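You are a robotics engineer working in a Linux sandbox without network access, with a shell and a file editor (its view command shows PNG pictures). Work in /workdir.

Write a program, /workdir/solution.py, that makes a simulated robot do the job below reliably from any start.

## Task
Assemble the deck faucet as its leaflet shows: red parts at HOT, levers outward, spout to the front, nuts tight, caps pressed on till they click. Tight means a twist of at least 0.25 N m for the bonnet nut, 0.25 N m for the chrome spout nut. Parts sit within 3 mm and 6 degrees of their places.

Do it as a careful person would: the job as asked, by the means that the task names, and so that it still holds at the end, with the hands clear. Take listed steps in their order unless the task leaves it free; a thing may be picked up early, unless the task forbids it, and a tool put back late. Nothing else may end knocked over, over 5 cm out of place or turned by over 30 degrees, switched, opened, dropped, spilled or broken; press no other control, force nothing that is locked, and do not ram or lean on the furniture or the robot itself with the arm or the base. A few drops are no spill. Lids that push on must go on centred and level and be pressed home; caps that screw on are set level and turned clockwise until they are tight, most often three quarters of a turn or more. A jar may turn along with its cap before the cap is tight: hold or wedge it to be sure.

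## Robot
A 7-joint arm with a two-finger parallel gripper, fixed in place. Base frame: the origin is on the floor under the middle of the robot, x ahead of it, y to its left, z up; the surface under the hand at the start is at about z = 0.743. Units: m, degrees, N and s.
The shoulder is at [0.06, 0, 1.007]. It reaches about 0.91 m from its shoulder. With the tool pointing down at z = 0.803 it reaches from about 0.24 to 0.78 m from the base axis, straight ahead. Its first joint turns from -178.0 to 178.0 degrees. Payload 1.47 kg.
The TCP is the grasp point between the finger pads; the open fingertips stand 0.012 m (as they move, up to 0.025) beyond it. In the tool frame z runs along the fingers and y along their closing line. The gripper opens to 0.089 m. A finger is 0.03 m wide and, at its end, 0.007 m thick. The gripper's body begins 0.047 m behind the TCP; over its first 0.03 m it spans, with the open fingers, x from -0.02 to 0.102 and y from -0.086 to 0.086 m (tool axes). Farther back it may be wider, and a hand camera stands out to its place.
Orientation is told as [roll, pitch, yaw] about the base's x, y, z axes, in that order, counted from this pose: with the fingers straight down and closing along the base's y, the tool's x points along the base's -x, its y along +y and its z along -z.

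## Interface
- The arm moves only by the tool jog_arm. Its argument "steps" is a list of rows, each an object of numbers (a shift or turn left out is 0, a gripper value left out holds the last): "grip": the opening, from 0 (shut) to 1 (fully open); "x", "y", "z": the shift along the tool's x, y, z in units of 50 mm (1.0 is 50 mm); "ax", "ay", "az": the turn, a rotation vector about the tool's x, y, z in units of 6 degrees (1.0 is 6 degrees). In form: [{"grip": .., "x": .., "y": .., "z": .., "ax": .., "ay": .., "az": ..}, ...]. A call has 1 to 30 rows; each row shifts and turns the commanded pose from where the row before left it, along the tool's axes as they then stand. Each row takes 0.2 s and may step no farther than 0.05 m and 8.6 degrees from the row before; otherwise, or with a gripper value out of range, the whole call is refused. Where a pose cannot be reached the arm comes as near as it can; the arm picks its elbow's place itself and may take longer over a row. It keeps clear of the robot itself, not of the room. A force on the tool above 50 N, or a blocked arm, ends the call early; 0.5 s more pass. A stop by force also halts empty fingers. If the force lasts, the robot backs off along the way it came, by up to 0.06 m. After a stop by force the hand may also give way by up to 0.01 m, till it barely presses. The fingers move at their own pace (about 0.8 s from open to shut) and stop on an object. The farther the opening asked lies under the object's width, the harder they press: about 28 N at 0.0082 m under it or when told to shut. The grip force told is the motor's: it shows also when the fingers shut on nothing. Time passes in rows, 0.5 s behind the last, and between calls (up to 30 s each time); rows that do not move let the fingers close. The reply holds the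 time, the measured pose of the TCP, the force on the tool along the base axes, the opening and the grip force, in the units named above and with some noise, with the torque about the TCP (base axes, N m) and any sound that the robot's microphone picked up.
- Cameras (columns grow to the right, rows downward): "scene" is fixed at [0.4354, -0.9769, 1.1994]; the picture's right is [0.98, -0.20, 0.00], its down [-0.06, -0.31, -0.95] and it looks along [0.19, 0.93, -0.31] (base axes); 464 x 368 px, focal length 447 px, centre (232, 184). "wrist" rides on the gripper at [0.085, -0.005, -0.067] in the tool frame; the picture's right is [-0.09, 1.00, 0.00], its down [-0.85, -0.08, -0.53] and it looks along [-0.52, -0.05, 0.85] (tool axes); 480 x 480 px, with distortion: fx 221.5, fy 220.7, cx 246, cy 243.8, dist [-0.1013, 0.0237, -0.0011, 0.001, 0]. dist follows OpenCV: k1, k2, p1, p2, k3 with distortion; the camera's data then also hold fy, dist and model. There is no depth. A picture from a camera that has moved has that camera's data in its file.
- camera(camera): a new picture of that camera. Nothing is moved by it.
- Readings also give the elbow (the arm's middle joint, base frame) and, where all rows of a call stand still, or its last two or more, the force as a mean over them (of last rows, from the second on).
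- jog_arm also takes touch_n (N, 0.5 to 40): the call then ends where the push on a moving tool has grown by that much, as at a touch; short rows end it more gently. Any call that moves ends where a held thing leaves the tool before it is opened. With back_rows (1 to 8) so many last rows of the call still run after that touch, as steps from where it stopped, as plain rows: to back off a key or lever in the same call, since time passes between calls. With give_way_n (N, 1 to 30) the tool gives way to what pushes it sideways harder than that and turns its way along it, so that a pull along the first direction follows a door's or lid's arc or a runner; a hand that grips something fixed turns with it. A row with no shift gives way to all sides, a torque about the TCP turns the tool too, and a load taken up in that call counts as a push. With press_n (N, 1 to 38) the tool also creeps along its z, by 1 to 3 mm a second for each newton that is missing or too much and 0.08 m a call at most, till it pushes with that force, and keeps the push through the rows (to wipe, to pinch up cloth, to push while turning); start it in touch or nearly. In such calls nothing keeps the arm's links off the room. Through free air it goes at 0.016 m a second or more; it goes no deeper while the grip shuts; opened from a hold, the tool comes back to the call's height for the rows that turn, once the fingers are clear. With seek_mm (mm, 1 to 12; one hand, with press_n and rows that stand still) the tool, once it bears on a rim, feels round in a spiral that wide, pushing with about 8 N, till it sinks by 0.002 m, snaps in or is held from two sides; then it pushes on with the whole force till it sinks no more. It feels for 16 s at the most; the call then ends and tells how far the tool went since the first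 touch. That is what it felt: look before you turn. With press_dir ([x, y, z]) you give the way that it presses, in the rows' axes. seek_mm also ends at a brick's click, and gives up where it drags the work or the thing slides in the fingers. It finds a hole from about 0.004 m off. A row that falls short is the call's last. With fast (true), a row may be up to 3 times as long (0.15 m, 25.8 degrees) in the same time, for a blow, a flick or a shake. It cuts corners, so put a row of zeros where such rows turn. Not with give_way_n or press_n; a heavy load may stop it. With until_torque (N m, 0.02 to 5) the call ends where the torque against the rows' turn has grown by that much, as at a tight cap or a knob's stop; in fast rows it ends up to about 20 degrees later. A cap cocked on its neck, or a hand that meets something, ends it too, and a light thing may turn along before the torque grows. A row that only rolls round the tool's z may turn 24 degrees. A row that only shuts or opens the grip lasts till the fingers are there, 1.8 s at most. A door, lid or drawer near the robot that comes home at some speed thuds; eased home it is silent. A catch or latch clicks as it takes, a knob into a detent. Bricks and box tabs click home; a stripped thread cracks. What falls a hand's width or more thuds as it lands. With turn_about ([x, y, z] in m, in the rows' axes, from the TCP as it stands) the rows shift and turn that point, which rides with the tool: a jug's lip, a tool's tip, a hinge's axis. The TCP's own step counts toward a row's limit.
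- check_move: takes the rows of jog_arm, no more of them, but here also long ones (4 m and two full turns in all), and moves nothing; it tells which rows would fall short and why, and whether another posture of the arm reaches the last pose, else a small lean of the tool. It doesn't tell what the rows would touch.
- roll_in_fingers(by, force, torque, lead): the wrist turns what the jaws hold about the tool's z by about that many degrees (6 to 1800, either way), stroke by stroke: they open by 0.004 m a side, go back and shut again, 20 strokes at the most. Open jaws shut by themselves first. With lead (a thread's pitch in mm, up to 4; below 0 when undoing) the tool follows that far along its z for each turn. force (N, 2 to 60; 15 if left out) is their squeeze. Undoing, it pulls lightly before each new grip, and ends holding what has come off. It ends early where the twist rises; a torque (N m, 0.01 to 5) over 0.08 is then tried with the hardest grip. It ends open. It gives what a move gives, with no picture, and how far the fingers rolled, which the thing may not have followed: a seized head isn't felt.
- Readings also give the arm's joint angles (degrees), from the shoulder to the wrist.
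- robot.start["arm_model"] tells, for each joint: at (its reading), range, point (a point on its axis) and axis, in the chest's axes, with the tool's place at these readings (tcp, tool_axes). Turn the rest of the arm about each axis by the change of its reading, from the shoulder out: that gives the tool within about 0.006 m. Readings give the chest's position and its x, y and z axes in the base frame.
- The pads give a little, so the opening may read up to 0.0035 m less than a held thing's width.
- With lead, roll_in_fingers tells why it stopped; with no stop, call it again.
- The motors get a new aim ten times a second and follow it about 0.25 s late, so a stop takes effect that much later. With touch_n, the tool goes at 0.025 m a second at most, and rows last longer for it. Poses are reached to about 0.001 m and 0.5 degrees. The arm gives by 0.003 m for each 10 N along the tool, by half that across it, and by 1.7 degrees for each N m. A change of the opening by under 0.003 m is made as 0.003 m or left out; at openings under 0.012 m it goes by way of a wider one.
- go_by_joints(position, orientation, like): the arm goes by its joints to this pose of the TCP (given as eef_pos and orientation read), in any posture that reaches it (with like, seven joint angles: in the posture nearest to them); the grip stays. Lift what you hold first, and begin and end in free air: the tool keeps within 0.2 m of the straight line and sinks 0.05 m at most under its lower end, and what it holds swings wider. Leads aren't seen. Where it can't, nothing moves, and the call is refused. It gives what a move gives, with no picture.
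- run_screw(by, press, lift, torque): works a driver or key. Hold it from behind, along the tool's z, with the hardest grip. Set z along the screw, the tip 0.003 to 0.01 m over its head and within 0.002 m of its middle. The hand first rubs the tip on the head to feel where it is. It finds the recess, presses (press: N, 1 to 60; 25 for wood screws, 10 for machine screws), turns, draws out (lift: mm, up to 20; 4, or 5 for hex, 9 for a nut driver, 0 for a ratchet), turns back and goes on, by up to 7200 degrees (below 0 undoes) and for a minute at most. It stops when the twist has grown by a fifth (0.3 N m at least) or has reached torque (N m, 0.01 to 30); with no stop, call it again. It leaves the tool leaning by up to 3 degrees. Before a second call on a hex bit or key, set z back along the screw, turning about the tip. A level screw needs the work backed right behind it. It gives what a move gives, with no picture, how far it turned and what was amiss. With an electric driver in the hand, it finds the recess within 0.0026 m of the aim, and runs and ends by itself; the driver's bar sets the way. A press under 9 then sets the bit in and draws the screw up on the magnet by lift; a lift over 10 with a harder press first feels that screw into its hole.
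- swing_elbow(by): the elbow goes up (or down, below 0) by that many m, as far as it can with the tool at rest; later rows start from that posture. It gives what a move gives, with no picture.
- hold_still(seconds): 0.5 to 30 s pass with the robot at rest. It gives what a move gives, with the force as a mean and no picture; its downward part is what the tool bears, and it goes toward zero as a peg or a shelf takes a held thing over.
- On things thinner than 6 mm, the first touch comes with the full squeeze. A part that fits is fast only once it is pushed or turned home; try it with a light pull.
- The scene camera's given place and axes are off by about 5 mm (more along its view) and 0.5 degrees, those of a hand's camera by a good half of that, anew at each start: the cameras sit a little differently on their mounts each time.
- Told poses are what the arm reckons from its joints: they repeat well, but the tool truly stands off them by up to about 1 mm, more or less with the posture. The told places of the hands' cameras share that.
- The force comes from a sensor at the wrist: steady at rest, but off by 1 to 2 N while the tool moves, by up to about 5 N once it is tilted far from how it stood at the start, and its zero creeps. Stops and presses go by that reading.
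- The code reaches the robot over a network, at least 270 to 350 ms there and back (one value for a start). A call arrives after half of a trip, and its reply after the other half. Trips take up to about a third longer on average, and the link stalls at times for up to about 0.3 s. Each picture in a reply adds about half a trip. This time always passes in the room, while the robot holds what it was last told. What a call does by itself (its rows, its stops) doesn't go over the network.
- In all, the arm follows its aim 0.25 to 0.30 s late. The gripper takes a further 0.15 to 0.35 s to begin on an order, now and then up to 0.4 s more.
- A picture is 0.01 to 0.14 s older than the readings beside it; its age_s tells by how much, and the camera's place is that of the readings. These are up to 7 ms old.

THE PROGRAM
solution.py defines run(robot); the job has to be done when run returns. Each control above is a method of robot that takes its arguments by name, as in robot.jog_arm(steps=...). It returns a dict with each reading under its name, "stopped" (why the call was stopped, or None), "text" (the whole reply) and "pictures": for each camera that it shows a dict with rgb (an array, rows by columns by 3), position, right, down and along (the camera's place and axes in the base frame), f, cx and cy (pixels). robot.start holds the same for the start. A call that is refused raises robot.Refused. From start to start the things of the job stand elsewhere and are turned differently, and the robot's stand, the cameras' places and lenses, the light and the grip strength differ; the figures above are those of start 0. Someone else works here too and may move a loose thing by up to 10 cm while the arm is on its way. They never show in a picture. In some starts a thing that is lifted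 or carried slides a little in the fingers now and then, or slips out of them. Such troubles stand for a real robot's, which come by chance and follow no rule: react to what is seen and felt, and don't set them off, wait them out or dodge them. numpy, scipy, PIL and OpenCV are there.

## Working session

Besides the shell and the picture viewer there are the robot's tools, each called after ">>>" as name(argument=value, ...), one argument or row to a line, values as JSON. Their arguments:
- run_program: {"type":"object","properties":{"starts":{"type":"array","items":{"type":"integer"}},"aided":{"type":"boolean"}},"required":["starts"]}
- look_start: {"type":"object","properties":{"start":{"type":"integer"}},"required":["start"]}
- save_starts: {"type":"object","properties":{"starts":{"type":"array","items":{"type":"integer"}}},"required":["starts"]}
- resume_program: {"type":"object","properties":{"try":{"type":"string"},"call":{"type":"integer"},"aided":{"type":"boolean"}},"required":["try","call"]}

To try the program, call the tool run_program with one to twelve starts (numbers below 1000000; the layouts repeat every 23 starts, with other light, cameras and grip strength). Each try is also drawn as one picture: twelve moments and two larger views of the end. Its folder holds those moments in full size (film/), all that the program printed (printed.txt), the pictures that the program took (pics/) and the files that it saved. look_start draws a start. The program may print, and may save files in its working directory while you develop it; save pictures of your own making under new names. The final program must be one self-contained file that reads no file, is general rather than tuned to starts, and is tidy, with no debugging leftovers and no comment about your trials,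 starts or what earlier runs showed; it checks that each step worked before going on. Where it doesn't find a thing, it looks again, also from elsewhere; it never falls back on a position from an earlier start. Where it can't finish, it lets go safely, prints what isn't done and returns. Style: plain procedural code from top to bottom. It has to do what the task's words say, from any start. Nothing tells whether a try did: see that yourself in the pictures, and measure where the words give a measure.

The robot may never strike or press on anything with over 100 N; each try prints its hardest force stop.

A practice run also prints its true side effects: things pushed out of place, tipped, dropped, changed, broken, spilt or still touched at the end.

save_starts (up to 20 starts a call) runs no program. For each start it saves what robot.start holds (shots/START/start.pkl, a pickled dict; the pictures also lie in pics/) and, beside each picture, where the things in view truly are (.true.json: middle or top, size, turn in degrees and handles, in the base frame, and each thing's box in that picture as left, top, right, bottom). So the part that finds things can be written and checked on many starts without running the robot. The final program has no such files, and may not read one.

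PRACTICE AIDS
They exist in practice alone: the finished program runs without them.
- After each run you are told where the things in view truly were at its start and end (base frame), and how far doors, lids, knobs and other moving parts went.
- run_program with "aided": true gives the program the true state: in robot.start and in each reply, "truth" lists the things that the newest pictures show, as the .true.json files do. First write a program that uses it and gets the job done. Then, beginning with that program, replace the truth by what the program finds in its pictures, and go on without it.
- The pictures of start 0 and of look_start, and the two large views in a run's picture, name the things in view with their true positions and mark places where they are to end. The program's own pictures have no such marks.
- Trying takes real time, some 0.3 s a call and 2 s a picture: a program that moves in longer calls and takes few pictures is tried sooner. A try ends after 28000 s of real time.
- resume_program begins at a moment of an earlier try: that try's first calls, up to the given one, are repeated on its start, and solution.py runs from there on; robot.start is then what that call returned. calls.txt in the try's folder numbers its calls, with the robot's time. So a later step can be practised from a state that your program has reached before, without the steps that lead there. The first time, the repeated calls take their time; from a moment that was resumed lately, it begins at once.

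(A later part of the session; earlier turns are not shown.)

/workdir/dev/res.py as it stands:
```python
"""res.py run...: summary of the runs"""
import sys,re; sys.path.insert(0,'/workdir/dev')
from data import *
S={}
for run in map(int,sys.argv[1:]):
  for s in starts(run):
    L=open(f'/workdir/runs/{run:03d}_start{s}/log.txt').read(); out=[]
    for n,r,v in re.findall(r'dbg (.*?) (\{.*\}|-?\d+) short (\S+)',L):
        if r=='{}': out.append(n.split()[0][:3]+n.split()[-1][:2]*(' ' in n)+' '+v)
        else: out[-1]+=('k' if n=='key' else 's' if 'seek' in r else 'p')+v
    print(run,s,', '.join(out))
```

>>> run_program(
  starts=[48,35,36,37,38,39,40,41],
  aided=true,
)

```text
start 48: the program ran to its end; ended at 610 s after 249 calls; force stops 0; side effects: none; picture: runs/029_start48/film.png
truly, at the start (base frame, m): rubber valve seat middle [0.749, -0.226, 0.739], turned 74.0 degrees; red valve cartridge middle [0.676, -0.301, 0.759], turned 122.0 degrees; chrome valve cover middle [0.598, -0.237, 0.748], turned 84.0 degrees; faucet lever middle [0.618, -0.429, 0.739], turned 159.0 degrees; white bearing ring middle [0.814, -0.204, 0.735], turned 101.0 degrees; rubber valve seat middle [0.697, 0.106, 0.739], turned 90.0 degrees; blue valve cartridge middle [0.545, 0.083, 0.759], turned 35.0 degrees; chrome valve cover middle [0.57, 0.283, 0.748], turned 79.0 degrees; faucet lever middle [0.433, 0.322, 0.739], turned 175.0 degrees; white bearing ring middle [0.771, 0.127, 0.735], turned 111.0 degrees; swing spout middle [0.763, -0.005, 0.769], turned -171.0 degrees; bonnet nut middle [0.671, -0.213, 0.738], turned 100.0 degrees; red index button middle [0.559, 0.164, 0.737], turned 87.0 degrees; bonnet nut middle [0.634, 0.205,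 0.738], turned 80.0 degrees; blue index button middle [0.771, -0.348, 0.737], turned 98.0 degrees; chrome spout nut middle [0.716, 0.308, 0.737], turned 92.0 degrees
truly, at the end (base frame, m): rubber valve seat middle [0.749, -0.226, 0.739], turned 74.0 degrees; red valve cartridge middle [0.676, -0.301, 0.759], turned 122.0 degrees; chrome valve cover middle [0.598, -0.237, 0.748], turned 84.0 degrees; faucet lever middle [0.618, -0.429, 0.739], turned 159.0 degrees; white bearing ring middle [0.814, -0.204, 0.735], turned 101.0 degrees; rubber valve seat middle [0.702, 0.148, 0.739], turned 93.0 degrees; blue valve cartridge middle [0.545, 0.083, 0.759], turned 35.0 degrees; chrome valve cover middle [0.57, 0.283, 0.748], turned 79.0 degrees; faucet lever middle [0.433, 0.322, 0.739], turned 175.0 degrees; white bearing ring middle [0.771, 0.127, 0.735], turned 111.0 degrees; swing spout middle [0.763, -0.005, 0.769], turned -171.0 degrees; bonnet nut middle [0.603, -0.34, 0.738], turned 87.0 degrees; red index button middle [0.559, 0.164, 0.737], turned 87.0 degrees; bonnet nut middle [0.684, 0.214, 0.738], turned 79.0 degrees; blue index button middle [0.771, -0.348, 0.737], turned 98.0 degrees; chrome spout nut middle [0.716, 0.308, 0.737], turned 92.0 degrees
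131 the fingers met something over the ring.
150 the fingers met something over the ring.
169 the fingers met something over the ring.
188 the fingers met something over the ring.
207 the fingers met something over the ring.
226 the fingers met something over the ring.
245 the fingers met something over the ring.
245 Stopped: it failed too often. Not done: seat at HOT, seat at COLD, red

start 35: the program ran to its end; ended at 1267 s after 535 calls; force stops 0; side effects: none; picture: runs/029_start35/film.png
truly, at the start (base frame, m): rubber valve seat middle [0.551, -0.112, 0.758], turned -127.0 degrees; red valve cartridge middle [0.441, -0.556, 0.778], turned -112.0 degrees; chrome valve cover middle [0.645, -0.173, 0.767], turned -151.0 degrees; faucet lever middle [0.796, -0.136, 0.758], turned -54.0 degrees; white bearing ring middle [0.554, -0.212, 0.754], turned -159.0 degrees; rubber valve seat middle [0.397, -0.529, 0.758], turned -88.0 degrees; blue valve cartridge middle [0.719, -0.118, 0.778], turned -168.0 degrees; chrome valve cover middle [0.412, -0.748, 0.767], turned -103.0 degrees; faucet lever middle [0.246, -0.681, 0.758], turned -4.0 degrees; white bearing ring middle [0.327, -0.302, 0.754], turned -168.0 degrees; swing spout middle [0.431, -0.34, 0.787], turned -31.0 degrees; bonnet nut middle [0.671, -0.3, 0.758], turned -117.0 degrees; red index button middle [0.307, -0.588, 0.756], turned -110.0 degrees; bonnet nut middle [0.368, -0.654, 0.758], turned -96.0 degrees; blue index button middle [0.51, -0.178, 0.756], turned -136.0 degrees; chrome spout nut middle [0.808, -0.3, 0.756], turned -114.0 degrees
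truly, at the end (base frame, m): chrome valve cover middle [0.59, -0.313, 0.844], turned -161.0 degrees; faucet lever middle [0.603, -0.289, 0.871], turned 58.0 degrees; white bearing ring middle [0.532, -0.404, 0.84], turned 92.0 degrees; chrome valve cover middle [0.478, -0.497, 0.844], turned -74.0 degrees; faucet lever middle [0.463, -0.519, 0.871], turned -121.0 degrees; white bearing ring middle [0.533, -0.405, 0.884], turned -151.0 degrees; swing spout middle [0.477, -0.363, 0.869], turned -127.0 degrees; red index button middle [0.589, -0.313, 0.887], turned -70.0 degrees; blue index button middle [0.477, -0.496, 0.887], turned -146.0 degrees; chrome spout nut middle [0.533, -0.404, 0.895], turned 160.0 degrees; black dome cap middle [0.533, -0.404, 0.91], turned -105.0 degrees

start 36: the program ran to its end; ended at 1214 s after 521 calls; force stops 0; side effects: none; picture: runs/029_start36/film.png
truly, at the start (base frame, m): rubber valve seat middle [0.543, -0.271, 0.746], turned -73.0 degrees; red valve cartridge middle [0.583, -0.357, 0.766], turned -83.0 degrees; chrome valve cover middle [0.719, -0.001, 0.755], turned -82.0 degrees; faucet lever middle [0.597, 0.248, 0.746], turned -4.0 degrees; white bearing ring middle [0.423, -0.1, 0.742], turned -107.0 degrees; rubber valve seat middle [0.638, 0.036, 0.746], turned -87.0 degrees; blue valve cartridge middle [0.507, 0.127, 0.766], turned -88.0 degrees; chrome valve cover middle [0.735, -0.46, 0.755], turned -112.0 degrees; faucet lever middle [0.54, -0.501, 0.746], turned 10.0 degrees; white bearing ring middle [0.466, -0.326, 0.742], turned -88.0 degrees; swing spout middle [0.504, -0.136, 0.775], turned -3.0 degrees; bonnet nut middle [0.368, -0.274, 0.746], turned -94.0 degrees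; red index button middle [0.412, -0.351, 0.745], turned -66.0 degrees; bonnet nut middle [0.602, -0.444, 0.746], turned -93.0 degrees; blue index button middle [0.641, 0.164, 0.745], turned -69.0 degrees; chrome spout nut middle [0.801, 0.114, 0.744], turned -97.0 degrees
truly, at the end (base frame, m): chrome valve cover middle [0.629, -0.04, 0.831], turned -122.0 degrees; faucet lever middle [0.63, -0.013, 0.858], turned 87.0 degrees; white bearing ring middle [0.623, -0.144, 0.827], turned -99.0 degrees; chrome valve cover middle [0.619, -0.249, 0.831], turned -82.0 degrees; faucet lever middle [0.617, -0.275, 0.858], turned -92.0 degrees; white bearing ring middle [0.624, -0.144, 0.871], turned -50.0 degrees; swing spout middle [0.556, -0.141, 0.856], turned -93.0 degrees; red index button middle [0.629, -0.039, 0.873], turned -26.0 degrees; blue index button middle [0.619, -0.249, 0.873], turned -88.0 degrees; chrome spout nut middle [0.623, -0.144, 0.881], turned 39.0 degrees; black dome cap middle [0.623, -0.144, 0.896], turned -97.0 degrees; faucet leaflet middle [0.855, -0.194, 0.877], turned -92.0 degrees
102 the spout nut is no longer where it was.
105 the spout nut is not where it was.

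start 37: the program ran to its end; ended at 1168 s after 524 calls; force stops 0; side effects: none; picture: runs/029_start37/film.png
truly, at the start (base frame, m): rubber valve seat middle [0.496, -0.211, 0.754], turned -151.0 degrees; red valve cartridge middle [0.604, -0.265, 0.771], turned -85.0 degrees; chrome valve cover middle [0.681, -0.301, 0.761], turned -131.0 degrees; faucet lever middle [0.697, -0.12, 0.754], turned -35.0 degrees; white bearing ring middle [0.504, -0.298, 0.75], turned -145.0 degrees; rubber valve seat middle [0.325, -0.667, 0.754], turned -110.0 degrees; blue valve cartridge middle [0.392, -0.617, 0.771], turned -136.0 degrees; chrome valve cover middle [0.388, -0.749, 0.761], turned -153.0 degrees; faucet lever middle [0.27, -0.807, 0.754], turned -42.0 degrees; white bearing ring middle [0.288, -0.499, 0.75], turned -154.0 degrees; swing spout middle [0.4, -0.403, 0.779], turned -36.0 degrees; bonnet nut middle [0.631, -0.404, 0.753], turned -94.0 degrees; red index button middle [0.255, -0.634, 0.752], turned -96.0 degrees; bonnet nut middle [0.227, -0.593, 0.753], turned -115.0 degrees; blue index button middle [0.53, -0.224, 0.752], turned -89.0 degrees; chrome spout nut middle [0.636, -0.186, 0.752], turned -117.0 degrees
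truly, at the end (base frame, m): chrome valve cover middle [0.552, -0.399, 0.835], turned -141.0 degrees; faucet lever middle [0.566, -0.379, 0.859], turned 54.0 degrees; white bearing ring middle [0.496, -0.475, 0.831], turned -172.0 degrees; chrome valve cover middle [0.442, -0.551, 0.835], turned -120.0 degrees; faucet lever middle [0.427, -0.571, 0.859], turned -125.0 degrees; white bearing ring middle [0.496, -0.475, 0.87], turned -127.0 degrees; swing spout middle [0.447, -0.439, 0.857], turned -126.0 degrees; red index button middle [0.551, -0.398, 0.873], turned -56.0 degrees; blue index button middle [0.441, -0.551, 0.873], turned -102.0 degrees; chrome spout nut middle [0.496, -0.475, 0.88], turned 124.0 degrees; black dome cap middle [0.496, -0.475, 0.893], turned -97.0 degrees
113 the cap is not where it was.

start 38: the program ran to its end; ended at 1362 s after 578 calls; force stops 0; side effects: none; picture: runs/029_start38/film.png
truly, at the start (base frame, m): rubber valve seat middle [0.532, 0.231, 0.755], turned -102.0 degrees; red valve cartridge middle [0.701, 0.352, 0.774], turned -44.0 degrees; chrome valve cover middle [0.685, 0.203, 0.763], turned -52.0 degrees; faucet lever middle [0.727, 0.395, 0.755], turned -20.0 degrees; white bearing ring middle [0.471, 0.101, 0.751], turned -79.0 degrees; blue valve cartridge middle [0.639, -0.182, 0.774], turned -87.0 degrees; chrome valve cover middle [0.789, -0.301, 0.763], turned -59.0 degrees; faucet lever middle [0.639, -0.403, 0.755], turned 46.0 degrees; white bearing ring middle [0.583, -0.16, 0.751], turned -68.0 degrees; swing spout middle [0.559, -0.004, 0.782], turned 12.0 degrees; bonnet nut middle [0.585, 0.18, 0.755], turned -92.0 degrees; red index button middle [0.499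, -0.152, 0.754], turned -111.0 degrees; bonnet nut middle [0.715, -0.29, 0.755], turned -96.0 degrees; blue index button middle [0.571, 0.314, 0.754], turned -106.0 degrees; chrome spout nut middle [0.638, -0.281, 0.753], turned -103.0 degrees
truly, at the end (base frame, m): chrome valve cover middle [0.662, 0.108, 0.838], turned -74.0 degrees; faucet lever middle [0.658, 0.133, 0.863], turned 97.0 degrees; white bearing ring middle [0.674, 0.009, 0.875], turned -69.0 degrees; chrome valve cover middle [0.687, -0.089, 0.838], turned -25.0 degrees; faucet lever middle [0.69, -0.114, 0.863], turned -83.0 degrees; white bearing ring middle [0.674, 0.009, 0.834], turned -38.0 degrees; swing spout middle [0.61, 0.003, 0.861], turned -84.0 degrees; red index button middle [0.661, 0.108, 0.878], turned -81.0 degrees; blue index button middle [0.686, -0.089, 0.878], turned -126.0 degrees; chrome spout nut middle [0.674, 0.009, 0.885], turned 10.0 degrees; black dome cap middle [0.674, 0.009, 0.9], turned -101.0 degrees
80 the cover slipped out of the fingers.
459 the ring slipped out of the fingers.

start 39: the program ran to its end; ended at 1193 s after 521 calls; force stops 0; side effects: none; picture: runs/029_start39/film.png
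truly, at the start (base frame, m): rubber valve seat middle [0.54, 0.097, 0.746], turned -99.0 degrees; red valve cartridge middle [0.548, 0.217, 0.765], turned -81.0 degrees; chrome valve cover middle [0.677, 0.092, 0.754], turned -120.0 degrees; faucet lever middle [0.74, 0.217, 0.746], turned -13.0 degrees; white bearing ring middle [0.45, -0.008, 0.742], turned -72.0 degrees; rubber valve seat middle [0.445, -0.188, 0.746], turned -78.0 degrees; blue valve cartridge middle [0.585, -0.324, 0.765], turned -127.0 degrees; chrome valve cover middle [0.601, -0.501, 0.754], turned -77.0 degrees; faucet lever middle [0.692, -0.515, 0.746], turned -26.0 degrees; white bearing ring middle [0.535, -0.27, 0.742], turned -111.0 degrees; swing spout middle [0.52, -0.13, 0.774], turned -7.0 degrees; bonnet nut middle [0.726, -0.023, 0.745], turned -110.0 degrees; red index button middle [0.729, -0.379, 0.744], turned -95.0 degrees; bonnet nut middle [0.456, -0.341, 0.745], turned -88.0 degrees; blue index button middle [0.696, -0.337, 0.744], turned -139.0 degrees; chrome spout nut middle [0.742, 0.122, 0.744], turned -89.0 degrees
truly, at the end (base frame, m): chrome valve cover middle [0.653, -0.046, 0.83], turned -140.0 degrees; faucet lever middle [0.656, -0.019, 0.856], turned 82.0 degrees; white bearing ring middle [0.64, -0.148, 0.868], turned -84.0 degrees; chrome valve cover middle [0.626, -0.25, 0.83], turned -38.0 degrees; faucet lever middle [0.622, -0.275, 0.856], turned -98.0 degrees; white bearing ring middle [0.639, -0.147, 0.826], turned 64.0 degrees; swing spout middle [0.573, -0.138, 0.854], turned -98.0 degrees; red index button middle [0.652, -0.046, 0.871], turned -76.0 degrees; blue index button middle [0.626, -0.249, 0.871], turned -116.0 degrees; chrome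 spout nut middle [0.639, -0.147, 0.879], turned -134.0 degrees; black dome cap middle [0.639, -0.147, 0.894], turned -76.0 degrees; faucet leaflet middle [0.864, -0.157, 0.866], turned -97.0 degrees
162 the seat is no longer where it was.
165 the seat is not where it was.

start 40: the program ran to its end; ended at 521 s after 229 calls; force stops 0; side effects: none; picture: runs/029_start40/film.png
truly, at the start (base frame, m): rubber valve seat middle [0.57, 0.146, 0.742], turned -100.0 degrees; red valve cartridge middle [0.671, 0.288, 0.762], turned -47.0 degrees; chrome valve cover middle [0.719, 0.174, 0.751], turned -94.0 degrees; faucet lever middle [0.598, 0.374, 0.742], turned 32.0 degrees; white bearing ring middle [0.545, -0.225, 0.738], turned -71.0 degrees; rubber valve seat middle [0.448, -0.205, 0.742], turned -31.0 degrees; blue valve cartridge middle [0.718, -0.211, 0.762], turned -140.0 degrees; chrome valve cover middle [0.854, -0.268, 0.751], turned -90.0 degrees; faucet lever middle [0.658, -0.393, 0.742], turned -5.0 degrees; white bearing ring middle [0.588, -0.167, 0.738], turned -85.0 degrees; swing spout middle [0.552, -0.033, 0.771], turned 3.0 degrees; bonnet nut middle [0.659, 0.161, 0.742], turned -78.0 degrees; red index button middle [0.688, -0.318, 0.74], turned -70.0 degrees; bonnet nut middle [0.681, -0.249, 0.742], turned -91.0 degrees; blue index button middle [0.547, 0.326, 0.74], turned -127.0 degrees; chrome spout nut middle [0.73, 0.297, 0.74], turned -82.0 degrees
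truly, at the end (base frame, m): rubber valve seat middle [0.57, 0.146, 0.742], turned -100.0 degrees; red valve cartridge middle [0.671, 0.288, 0.762], turned -47.0 degrees; chrome valve cover middle [0.719, 0.174, 0.751], turned -94.0 degrees; faucet lever middle [0.598, 0.374, 0.742], turned 32.0 degrees; white bearing ring middle [0.545, -0.225, 0.738], turned -71.0 degrees; rubber valve seat middle [0.448, -0.205, 0.742], turned -31.0 degrees; blue valve cartridge middle [0.446, -0.102, 0.762], turned -142.0 degrees; chrome valve cover middle [0.947, -0.265, 0.751], turned -90.0 degrees; faucet lever middle [0.658, -0.393, 0.742], turned -5.0 degrees; white bearing ring middle [0.588, -0.167, 0.738], turned -85.0 degrees; swing spout middle [0.552, -0.033, 0.771], turned 3.0 degrees; bonnet nut middle [0.588, 0.239, 0.742], turned -68.0 degrees; red index button middle [0.688, -0.318, 0.74], turned -70.0 degrees; bonnet nut middle [0.598, -0.307, 0.742], turned -99.0 degrees; blue index button middle [0.547, 0.326, 0.74], turned -127.0 degrees; chrome spout nut middle [0.476, 0.243, 0.74], turned -76.0 degrees
123 the cover is no longer where it was.
126 the cover is not where it was.
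144 a move was stopped: stopped in row 14: the arm was blocked (arm near t
165 a move was stopped: stopped in row 14: the arm was blocked (arm near t
183 a move was stopped: stopped in row 13: the arm was blocked (arm near t
204 a move was stopped: stopped in row 15: the arm was blocked (arm near t
225 a move was stopped: stopped in row 14: the arm was blocked (arm near t
225 Stopped: it failed too often. Not done: seat at HOT, seat at COLD, red

start 41: the program ran to its end; ended at 362 s after 148 calls; force stops 0; side effects: none; picture: runs/029_start41/film.png
truly, at the start (base frame, m): rubber valve seat middle [0.537, 0.367, 0.748], turned -104.0 degrees; red valve cartridge middle [0.593, 0.451, 0.766], turned -45.0 degrees; chrome valve cover middle [0.693, 0.33, 0.756], turned -90.0 degrees; faucet lever middle [0.632, 0.549, 0.748], turned -30.0 degrees; white bearing ring middle [0.595, 0.169, 0.744], turned -69.0 degrees; rubber valve seat middle [0.596, -0.122, 0.748], turned -96.0 degrees; blue valve cartridge middle [0.72, -0.042, 0.766], turned -90.0 degrees; chrome valve cover middle [0.814, -0.144, 0.756], turned -40.0 degrees; faucet lever middle [0.599, -0.318, 0.748], turned 42.0 degrees; white bearing ring middle [0.675, -0.052, 0.744], turned -50.0 degrees; swing spout middle [0.541, 0.109, 0.774], turned 8.0 degrees; bonnet nut middle [0.617, 0.362, 0.748], turned -77.0 degrees; red index button middle [0.546, -0.209, 0.747], turned -91.0 degrees; bonnet nut middle [0.676, -0.206, 0.748], turned -58.0 degrees; blue index button middle [0.603, 0.277, 0.747], turned -59.0 degrees; chrome spout nut middle [0.65, 0.468, 0.746], turned -70.0 degrees
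truly, at the end (base frame, m): rubber valve seat middle [0.537, 0.367, 0.748], turned -104.0 degrees; red valve cartridge middle [0.593, 0.451, 0.766], turned -45.0 degrees; chrome valve cover middle [0.693, 0.33, 0.756], turned -90.0 degrees; faucet lever middle [0.632, 0.549, 0.748], turned -30.0 degrees; white bearing ring middle [0.595, 0.169, 0.744], turned -69.0 degrees; rubber valve seat middle [0.596, -0.122, 0.748], turned -96.0 degrees; blue valve cartridge middle [0.72, -0.042, 0.766], turned -90.0 degrees; chrome valve cover middle [0.814, -0.144, 0.756], turned -40.0 degrees; faucet lever middle [0.599, -0.318, 0.748], turned 42.0 degrees; white bearing ring middle [0.675, -0.052, 0.744], turned -50.0 degrees; swing spout middle [0.541, 0.109, 0.774], turned 8.0 degrees; bonnet nut middle [0.617, 0.362, 0.748], turned -77.0 degrees; red index button middle [0.546, -0.209, 0.747], turned -91.0 degrees; bonnet nut middle [0.676, -0.206, 0.748], turned -58.0 degrees; blue index button middle [0.603, 0.277, 0.747], turned -59.0 degrees; chrome spout nut middle [0.65, 0.468, 0.746], turned -70.0 degrees
144 Stopped: the blue cartridge was not found. Not done: seat at HOT, seat at COLD, red
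```

```bash
cd /workdir; python3 dev/end.py 29; python3 dev/res.py 29
```

```text
29 35 17 sea-0 sea-0 car+0 car+0 nut+0 nut+0 cov+0 cov+0 lev+0 lev+0 but+1 but+1 rin+1 rin+1 spo+1y-6 nut+1 cap+1
29 36 17 sea-0 sea-0 car+0 car+0 nut-0 nut-0 cov-0 cov-0 lev+0 lev+0 but+0 but+0 rin-0 rin+1 spo+1 nut+1 cap+0
29 37 17 sea+0 sea+0 car+0 car+0 nut+0 nut+0 cov+0 cov+0 lev+0 lev+0 but+1 but+1 rin-0 rin+1 spo+1 nut+1 cap+0
29 38 17 sea-1 sea-1 car-1 car-1 nut-1 nut-1 cov-1 cov-1 lev-1 lev-1 but-0 but-0 rin-1 rin-0 spo-0 nut+0 cap+1
29 39 17 sea-0 sea-0 car-0 car-0 nut-0 nut-0 cov-0 cov-0 lev-0 lev-0 but+0 but+0 rin-0 rin+0 spo+1 nut+1 cap+1
29 40 0 
29 41 0 
29 48 0 
29 35 sea -0.0, sea 0.9, redca 11.0p0.7k0.7, bluca 11.1p6.6k6.6k1.0, bonnu 0.6, bonnu 0.4, cov 0.1, cov 0.2, lev -2.0, lev 5.5p0.5, redbu 0.2, blubu 0.1, rin -0.9, spo 41.0p40.9s-0.5, rin 1.7, sponu -0.9, cap 0.4
29 36 sea 0.1, sea 6.5p-0.1, redca 10.8p-0.1k-0.1, bluca 9.3p-0.1k-0.1, bonnu 1.7, bonnu 1.5, cov -0.6, cov -0.5, lev -0.3, lev 0.1, redbu -0.4, blubu -0.2, rin -1.2, spo 39.2p39.2s-1.1, rin 0.5, sponu -0.9, cap 0.3
29 37 sea 6.2p5.8s0.3, sea 1.1, redca 10.8p0.4k0.4, bluca 8.9p-0.0k-0.0, bonnu 0.6, bonnu 0.7, cov -0.6, cov -0.4, lev 12.3p-0.1, lev 0.0, redbu 0.2, blubu 4.5p0.1, rin -0.7, spo -0.3, rin 0.4, sponu -2.3, cap 0.4
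29 38 sea 0.3, sea 0.3, redca 10.9p0.3k0.3, bluca 10.0p5.8k5.7k0.5, bonnu 2.8, bonnu 2.9, cov -0.1, cov 2.7, lev 1.0, lev 0.5, redbu 0.2, blubu 0.3, rin -0.2, spo 26.4p-0.4, rin 4.7p0.2, sponu -1.7, cap 0.8
29 39 sea 0.4, sea -0.1, redca 11.7p3.7k-0.1, bluca 10.2p0.0k0.0, bonnu 0.3, bonnu 0.1, cov -0.3, cov -0.5, lev 12.7p-0.4, lev 13.5p13.0s-0.1, redbu 5.2p0.4, blubu -0.2, rin -1.1, spo 39.0p-0.3, rin 0.7, sponu -3.2, cap 0.3
29 40 
29 41 
29 48 
```

```bash
cd /workdir && wc -l src/*.py && ls && cat dev/build.sh && ls -d */ | head -30 && ls runs 2>/dev/null | tail -12
```

```text
  162 src/a_head.py
  239 src/b_move.py
  120 src/c_cam.py
   64 src/d_edge.py
  118 src/e_scene.py
   34 src/f_aided.py
  251 src/f_parts.py
  425 src/g_work.py
   56 src/z_dev.py
   22 src/z_topple.py
 1491 total
dev
pics
runs
shots
solution.py
src
start0
tmp
#!/bin/bash
# usage: build.sh aided|dev|final
cd /workdir/src
case $1 in
aided) cat a_head.py b_move.py c_cam.py d_edge.py e_scene.py f_aided.py g_work.py z_dev.py > ../solution.py;;
dev) cat a_head.py b_move.py c_cam.py d_edge.py e_scene.py f_parts.py g_work.py z_dev.py > ../solution.py;;
topple) cat a_head.py b_move.py c_cam.py d_edge.py e_scene.py f_parts.py g_work.py z_dev.py z_topple.py > ../solution.py;;
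final) cat a_head.py b_move.py c_cam.py d_edge.py e_scene.py f_parts.py g_work.py > ../solution.py;;
esac
dev/
pics/
runs/
shots/
src/
start0/
tmp/
028_start32
028_start33
028_start34
028_start35
029_start35
029_start36
029_start37
029_start38
029_start39
029_start40
029_start41
029_start48
```

```bash
cd /workdir && cat src/a_head.py src/b_move.py
```

```text
"""Assemble the deck faucet with the hand camera and the sense of touch.

Places are in m and angles in degrees. The shapes of things are in mm at size 1;
the size of the set is measured on the faucet.
"""
from types import SimpleNamespace

import cv2
import numpy as np
from scipy.spatial.transform import Rotation

MM = 0.001
UP = np.array([0.0, 0.0, 1.0])
FULL_OPENING = 0.0887
STILL = {"x": 0.0}
READING_ZERO = np.diag([-1.0, 1.0, -1.0])
TABLE_ROUGHLY = 0.743

# The faucet's frame: x to its back, y to HOT, z up from the deck that it is mounted on.
DECK_HEIGHT = 0.06
STAND = (-45, 45, -150, 150, 0, -60, 0)
CRADLE_HEIGHT = 12.0
CRADLE = [(-25, 158, -22, 22, 0, -CRADLE_HEIGHT, 3), (0, 0, 0, 0, 10, 0, 25)]   # board and peg, in the spout's frame
SITES = {"HOT": 101.0, "COLD": -101.0, "the post": 0.0}
LABEL_TOP, SOCKET_TOP, STEM_TOP, POST_TOP = 14.3, 32.4, 73.6, 96.0

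# Each kind of part: material, the width that is gripped, the fingertips' height over its foot,
# and the corners of its section as radius and height.
SHAPES = {
    "seat": ("black", 20.0, 8.5, [(4.7, 0), (10, 0), (10, 16), (4.7, 16)]),
    "cartridge": ("brass", 9.0, 33.0, [(0, 0), (10, 0), (10, 15.5), (13, 15.5), (13, 20), (8.7, 20), (8.7, 31),
                                       (3, 31), (3, 53.4), (0, 53.4)]),
    "bonnet nut": ("brass", 39.7, 3.0, [(15.3, 0), (19.6, 0), (19.6, 14.9), (9.4, 14.9), (9.4, 11.5), (15.3, 11.5)]),
    "cover": ("chrome", 48.6, 10.0, [(20.8, 0), (24.3, 0), (22.9, 29), (9.7, 31.9), (9.7, 28.5), (20, 27)]),
    "lever": ("chrome", 26.6, 3.0, [(0, 0), (13.3, 0), (13.3, 16), (0, 16)]),
    "button": ("colour", 21.9, 2.5, [(3.6, 0), (11, 0), (10.7, 11), (0, 12.6), (0, 8), (3.6, 8)]),
    "ring": ("white", 35.8, 1.8, [(11, 0), (17.9, 0), (17.9, 7.9), (11, 7.9)]),
    "spout": ("chrome", 16.0, 10.0, [(11.2, 0), (17.9, 0), (17.9, 33), (11.2, 33)]),
    "spout nut": ("chrome", 35.8, 2.5, [(9.1, 0), (17.2, 0), (17.2, 12), (9.1, 12)]),
    "cap": ("black", 26.7, 2.0, [(10, 0), (13.4, 0), (13.2, 11.5), (0, 15.9), (0, 11), (10, 10)]),
}
# What is not round: x from and to, half width at these, z from and to, rise along x, and whether it is solid.
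BARS = {
    "cartridge": [(-4.5, 4.5, 4.5, 4.5, 31, 46.8, 0, True)],
    "lever": [(12, 65, 5, 7, 0, 10, 0, True), (-4.8, 4.8, 4.8, 4.8, 0, 16, 0, False)],
    "spout": [(16, 145, 7.5, 7.5, 15, 23, 19, True)],
}
COLLAR = (20, 31)   # the coloured stretch of a cartridge
LUGS = 6.0   # how far a cartridge stays out while its lugs miss their slots
# How a part can lie when it has toppled: tilt and roll.
TOPPLED = {"seat": [(0, 90)], "cartridge": [(0, 106)], "lever": [(-6, 90), (-6, -90), (-5, 180)], "spout": [(-2, 0)]}
TOPPLED.update({kind: [(0, 90), (0, 180)] for kind in ("bonnet nut", "cover", "button", "cap")})
# A toppled part is gripped along its x, at its middle unless told here: the point and the width.
TOPPLED_GRIPS = {"cartridge": ((0, 0, 16), 26.0), "lever": ((26, 0, 6), 78.9)}
# Logarithms of brightness, redness and yellowness, against the leaflet's paper.
TONES = {"black": (-0.85, -0.03, -0.08), "brass": (-0.28, 0.12, 0.54), "chrome": (-0.33, -0.02, -0.04),
         "white": (0.19, -0.02, -0.02), "red": (-0.64, 0.79, 0.44), "blue": (-0.47, -0.4, -0.67)}
TONE_WEIGHTS = (0.4, 1.2, 1.0)
SPOUT_GRIP = 40.0   # from the hub along the tube, near the centre of mass
# How far the hand leans and stands aside. A part that needs an odd grasp is first moved to a better place.
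PLAIN_GRASP = [(0, 0)]
ODD_GRASPS = [(lean, aside * MM) for lean in (0, 5) for aside in (-4, 4, -8, 8)]
ODD_GRASPS += [(lean, 0) for lean in (*range(10, 66, 5), -10, -20)]
SWING = (58, -37)   # the leans between which the hand can swing close over the table

# The leaflet's steps: part, site, and the height of the part's foot when it has been set on.
STEPS = [
    ("seat", "HOT", 4.0), ("seat", "COLD", 4.0),
    ("red cartridge", "HOT", 19.5), ("blue cartridge", "COLD", 19.5),
    ("bonnet nut", "HOT", 32.7), ("bonnet nut", "COLD", 32.7),
    ("cover", "HOT", 16.0), ("cover", "COLD", 16.0),
    ("lever", "HOT", 49.3), ("lever", "COLD", 49.3),
    ("red button", "HOT", 66.8), ("blue button", "COLD", 66.8),
    ("ring", "the post", 24.0), ("spout", "the post", 32.0), ("ring", "the post", 65.3),
    ("spout nut", "the post", 84.0), ("cap", "the post", 87.0),
]
THREADS = {"bonnet nut": (1.4, 5.0), "spout nut": (1.55, 11.0)}   # pitch and travel
TIGHT = 0.38   # N m
HOME = 4.2 * MM   # a part that catches on its way stays more than this too high

arm = SimpleNamespace()     # the robot, its last reply, its poses and what it holds
world = SimpleNamespace()   # what has been found out about the camera, the table and the things


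class Failed(Exception):
    """Something did not work, and may be tried again."""


class Stuck(Exception):
    """The job cannot be finished."""


# ---------------------------------------------------------------- geometry
# A pose of the tool is x, y, z, yaw and lean. A placing of a thing is x, y, z, yaw, tilt, roll and size.

def heading(angle):
    angle = np.radians(angle)
    return np.stack([np.cos(angle), np.sin(angle), 0 * angle], -1)


def bearing(vector):
    return np.degrees(np.arctan2(vector[1], vector[0]))


def wrap(angle, period=360):
    return (angle + period / 2) % period - period / 2


def apart(one, other):
    return np.linalg.norm(one[..., :2] - other[..., :2], axis=-1)


def azimuth(point):
    return bearing(point[:2] - arm.shoulder[:2])


def polar(angle, distance, z):
    return np.r_[(arm.shoulder + distance * heading(angle))[:2], z]


def frame(yaw, tilt=0.0, roll=0.0):
    """Rows: the axes of a thing whose x points to yaw and rises by tilt, and that is rolled about it."""
    (c, s, _), (cr, sr, _) = heading(tilt), heading(roll)
    side, top = heading(yaw + 90), c * UP - s * heading(yaw)
    return np.array([c * heading(yaw) + s * UP, cr * side + sr * top, cr * top - sr * side])


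def tool_axes(pose):
    """Columns: the tool's axes. The camera is on the side of yaw, and the fingers lean out to that side."""
    return frame(pose[3], pose[4]).T * [1, -1, -1]


def make_pose(place, yaw, lean=0.0):
    """Yaw is counted from straight outward, the middle of the last joint's range."""
    return np.r_[place[:3], azimuth(place) + wrap(yaw - azimuth(place)), lean]


def raised(pose, height):
    return np.r_[pose[:2], pose[2] + height, pose[3:]]


def placed(points, placing):
    return placing[:3] + np.asarray(points) @ frame(*placing[3:6]) * placing[6] * MM


def unplaced(points, placing):
    return (points - placing[:3]) @ frame(*placing[3:6]).T / (placing[6] * MM)


def sized(millimetres):
    return millimetres * MM * world.faucet[6]


def fingertip(opening):
    """How far the fingertips stand beyond the TCP."""
    return np.sqrt(0.055 ** 2 - (opening / 2 - 0.009) ** 2) - 0.0299


def grid(centre, half, step):
    """A level square of points; its rows run along x."""
    ticks = np.arange(-round(half / step), round(half / step) + 1) * step
    return centre[:3] + np.stack(np.meshgrid(ticks, ticks, [0.0], indexing="ij"), -1)[:, :, 0]


# ---------------------------------------------------------------- reach and clearance
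# A solid is a placing and a block: x from, x to, y from, y to, rounding around that, z from, z to.

def new_part(name, placing=None):
    kind = name.removeprefix("red ").removeprefix("blue ")
    material, width, grip_height, section = SHAPES[kind]
    radius, height = np.max(section, axis=0)
    grip = SPOUT_GRIP * (kind == "spout"), 0, grip_height
    toppled = placing is not None and placing[5] != 0
    if toppled:
        grip, width = TOPPLED_GRIPS.get(kind, ((0, 0, height / 2), width))
    return SimpleNamespace(name=name, kind=kind, material=material, section=section, bars=BARS.get(kind, []),
                           radius=radius, height=height, grip=grip, width=width, toppled=toppled,
                           placing=placing, origin=placing)


def blocks_of(part):
    discs = [(0, 0, 0, 0, radius, 0, z) for radius, z in part.section
             if sum(other[0] >= radius and other[1] >= z for other in part.section) == 1]
    more = {"cartridge": [(0, 0, 0, 0, 6, 0, 47)], "lever": [(0, 59, 0, 0, 7, 0, 10)],
            "spout": [(0, 45, 0, 0, 8, 12, 34), (60, 140, 0, 0, 8, 4, 47)]}
    return discs + more.get(part.kind, [])


def solids_of(parts):
    return [(part.placing, block) for part in parts for block in blocks_of(part)]


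def solids_but(part=None):
    return world.fixed + world.cradle + solids_of(other for other in world.loose if other is not part)


def distances(points, solids):
    """From each point to the nearest of the solids."""
    least = np.full(points.shape[:-1], np.inf)
    for placing, (x0, x1, y0, y1, rounding, z0, z1) in solids:
        x, y, z = np.moveaxis(unplaced(points, placing), -1, 0)
        beside = np.hypot(x - x.clip(x0, x1), y - y.clip(y0, y1)) - rounding
        least = np.minimum(least, np.hypot(beside.clip(0), z - z.clip(z0, z1)) * placing[6] * MM)
    return least


def room_over(points, solids):
    """From the upright through each point of the table to the nearest of the solids."""
    heights = world.table + np.array([5, 25, 60, 100, 140]) * MM
    return distances(points[..., None, :3] * [1, 1, 0] + heights[:, None] * UP, solids).min(-1)


def wrist_of(pose):
    along = tool_axes(pose)[:, 2]
    behind = pose[:3] - 0.247 * along
    across = behind - arm.shoulder - (behind - arm.shoulder) @ along * along
    return behind - 0.076 * across / np.linalg.norm(across)


def spare_reach(pose):
    return 0.6488 - np.linalg.norm(wrist_of(pose) - arm.shoulder)


def hand_balls(opening):
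    """Balls that fill the hand: x, y, z in the tool's axes, and radius."""
    finger = [(x, 3.5, z, 4) for x in (-11.5, -4, 4, 11.5) for z in (-3.5, -14, -26)]
    finger += [(0, 7, -16, 8), (0, 7, -27, 8), (-7, 10, -40, 8), (7, 10, -40, 8)]
    finger += [(0, 7, -52, 15), (0, 21, -52, 10), (0, 31, -61, 10), (0, 40, -70, 10)]
    body = [(0, y, -66, 23) for y in (-31, -10, 10, 31)] + [(0, y, -95, 30) for y in (-24, 0, 24)]
    body += [(0, y, z, 38) for y in (-16, 16) for z in (-128, -160)] + [(0, 0, z, 46) for z in (-200, -235, -270)]
    body += [(-44, -7, -95, 18), (-44, 7, -95, 18), (92, -5, -78, 21), (70, -5, -95, 9), (52, -5, -108, 9)]
    finger = np.array(finger) * MM + [0, opening / 2, fingertip(opening), 0]
    return np.concatenate([finger, finger * [1, -1, 1, 1], np.array(body) * MM])


def link_balls(pose):
    """Balls that fill the cranked forearm, with the elbow up."""
    wrist = wrist_of(pose)
    length = np.linalg.norm(wrist - arm.shoulder)
    ahead = (wrist - arm.shoulder) / length
    side = heading(azimuth(wrist) + 90)
    along = min((length ** 2 + 0.2977 ** 2 - 0.3512 ** 2) / (2 * length), 0.2977)
    elbow = arm.shoulder + along * ahead + np.sqrt(0.2977 ** 2 - along ** 2) * np.cross(ahead, side)
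    crank = (elbow + wrist) / 2 + 0.1 * np.cross(wrist - elbow, side)
    centres = np.vstack([np.linspace(elbow, crank, 5), np.linspace(crank, wrist, 5),
                         wrist + 0.045 * side, wrist - 0.045 * side])
    return np.c_[centres, np.full(len(centres), 0.049)]


def load_balls(pose):
    points = [(x, 0, z0 + rounding / 2, sized(rounding)) for x0, x1, _, _, rounding, z0, _ in blocks_of(arm.held)
              for x in range(x0, x1 + 1, 20)]
    return np.c_[placed(np.array(points)[:, :3], held_placing(pose)), np.array(points)[:, 3]]


def clearances(poses, opening, solids, loaded=False):
    hand, balls = hand_balls(opening), []
    for pose in poses:
        groups = [np.c_[pose[:3] + hand[:, :3] @ tool_axes(pose).T, hand[:, 3]], link_balls(pose)]
        balls.append(np.vstack(groups + ([load_balls(pose)] if loaded else [])))
    balls = np.array(balls)
    return (distances(balls[..., :3], solids) - balls[..., 3]).min(1)


def held_placing(pose):
    return np.r_[pose[:3] + arm.hold[:3] @ frame(pose[3]), pose[3] + arm.hold[3], arm.hold[4:]]


def holding_pose(foot, yaw, lean=0.0):
    """The pose with this yaw that brings the held part's foot to a place."""
    return make_pose(foot[:3] - arm.hold[:3] @ frame(yaw), yaw, lean)


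def within_reach(pose, spare=0.012):
    while spare_reach(pose) < spare and apart(pose, arm.shoulder) > 0.3:
        pose = np.r_[pose[:3] - 0.003 * heading(azimuth(pose)), pose[3:]]
    return pose


def leg(start, end):
    """Poses one row apart on a way that swings round the robot."""
    first, last = (np.r_[azimuth(pose), apart(pose, arm.shoulder), pose[2:]] for pose in (start, end))
    stride = 0.025 if arm.held else 0.042
    count = int(max(np.linalg.norm(end[:3] - start[:3]) / stride, np.linalg.norm(end[3:] - start[3:]) / 8)) + 1
    return [within_reach(np.r_[polar(*row[:3]), row[3:]], 0.004) for row in np.linspace(first, last, count + 1)[1:]]


# ---------------------------------------------------------------- moving

def note(reply):
    arm.reply = reply
    arm.at = np.array(reply["eef_pos"])
    arm.axes = Rotation.from_euler("xyz", reply["orientation"], degrees=True).as_matrix() @ READING_ZERO
    arm.opening = reply["opening"]
    arm.clicked |= "snap" in reply["text"]
    return reply


def trust_reading(share=1.0):
    """Rows count from the commanded pose, which is not told: draw its estimate to the measured one."""
    arm.aim = arm.aim + share * (arm.at - arm.aim)
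    turn = Rotation.from_matrix(arm.aim_axes.T @ arm.axes).as_rotvec()
    arm.aim_axes = arm.aim_axes @ Rotation.from_rotvec(share * turn).as_matrix()


def rows_to(pose, step=0.048, turn_step=8.4):
    shift = pose[:3] - arm.aim
    turn = Rotation.from_matrix(arm.aim_axes.T @ tool_axes(pose)).as_rotvec()
    count = int(max(np.linalg.norm(shift) / step, np.degrees(np.linalg.norm(turn)) / turn_step)) + 1
    rows = []
    for _ in range(count):
        values = np.r_[shift @ arm.aim_axes / 0.05, np.degrees(turn) / 6] / count
        rows.append(dict(zip(("x", "y", "z", "ax", "ay", "az"), values.tolist())))
        arm.aim_axes = arm.aim_axes @ Rotation.from_rotvec(turn / count).as_matrix()
    arm.aim, arm.pose = pose[:3].copy(), pose.copy()
    return rows


def grip_row(opening):
    return {"grip": float(np.clip(opening / FULL_OPENING, 0, 1))}


def jog(rows, **options):
    """Run the rows and tell why they were stopped, if they were."""
    for first in range(0, len(rows), 30):
        stopped = note(arm.robot.jog_arm(steps=rows[first:first + 30], **options))["stopped"]
        if stopped:
            break
    if stopped or np.linalg.norm(arm.at - arm.aim) > 1.5 * MM:
        trust_reading()
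        yaw = bearing(arm.axes[:, 1]) + 90
        arm.pose = make_pose(arm.at, yaw, np.degrees(np.arctan2(arm.axes[2, 0], -arm.axes[2, 2])))
    else:
        trust_reading(0.25)
    if arm.held and ("left the tool" in str(stopped) or arm.opening < 0.5 * sized(arm.held.width)):
        part, arm.held = arm.held, None
        part.placing = held_placing(arm.pose)
        world.upset.add(part.name)
        raise Failed(f"the {part.name} slipped out of the fingers")
    return stopped


def move(pose):
    """A short straight move through free air."""
    if jog(rows_to(pose) + [STILL]):
        raise Failed(f"a move was stopped: {arm.reply['stopped']}")


def feel_towards(pose, step=2 * MM):
    return jog(rows_to(pose, step) + [STILL], touch_n=3.5)


def set_grip(opening):
    jog([grip_row(opening), STILL])


def travel(goal, opening=None, slack=0.02):
    """Up, across and down. What is held is carried no higher than it has to be."""
    level = max((min if arm.held else max)(arm.pose[2], goal[2]), world.table + 0.1 * (not arm.held))
    if arm.held:
        level = max(level, world.table + 0.02 + arm.pose[2] - extremes(arm.held, held_placing(arm.pose))[:, 2].min())
    start, end = (raised(pose, level - pose[2]) for pose in (arm.pose, goal))
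    across = [start] + leg(start, end)
    lifts = np.zeros(len(across))
    for _ in range(25):
        poses = [within_reach(raised(pose, lift), 0.004) for pose, lift in zip(across, lifts)]
        blocked = clearances(poses, max(arm.opening, opening or 0), solids_but(), arm.held) < 0.018
        if not blocked.any():
            break
        lifts += 0.012 * blocked
        lifts = np.minimum(np.maximum.accumulate(lifts), np.maximum.accumulate(lifts[::-1])[::-1])
    poses = [within_reach(raised(pose, lifts[max(k - 1, 0):k + 2].max()), 0.004) for k, pose in enumerate(across)]
    up, across, down = ([row for pose in stretch for row in rows_to(pose)] + [STILL]
                        for stretch in (leg(arm.pose, poses[0]), poses[1:], leg(poses[-1], goal)))
    if opening is not None:
        across[0].update(grip_row(opening))
    if jog(up + across + down):
        raise Failed(f"a move was stopped: {arm.reply['stopped']}")
    if np.linalg.norm(arm.at - goal[:3]) > slack:
        raise Failed("the arm did not get where it was sent")


def straighten(pose):
    """Go to a pose by the joints, ending with the elbow up and the wrist untwisted."""
    angles = Rotation.from_matrix(tool_axes(pose) @ READING_ZERO).as_euler("xyz", degrees=True)
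    posture = [float(azimuth(pose)), -10, 0, 90, 0, 80, 0]
    note(arm.robot.go_by_joints(position=pose[:3].tolist(), orientation=angles.tolist(), like=posture))
    trust_reading()
    move(pose)


def lookout(angle, distance=0.58, lean=12, turn=0):
    return make_pose(polar(angle, distance, world.table + 0.36), angle + turn, lean)


def untwist(limit):
    """The elbow and the wrist wander in the course of many moves: bring them back, high over the table."""
    joints = arm.reply["joint angles"]
    if max(abs(joints[2]), abs(joints[4])) > limit or joints[5] < 0:
        travel(lookout(azimuth(arm.pose), 0.5, arm.pose[4]), slack=0.1)
        straighten(lookout(azimuth(arm.pose), 0.5, 0))
```

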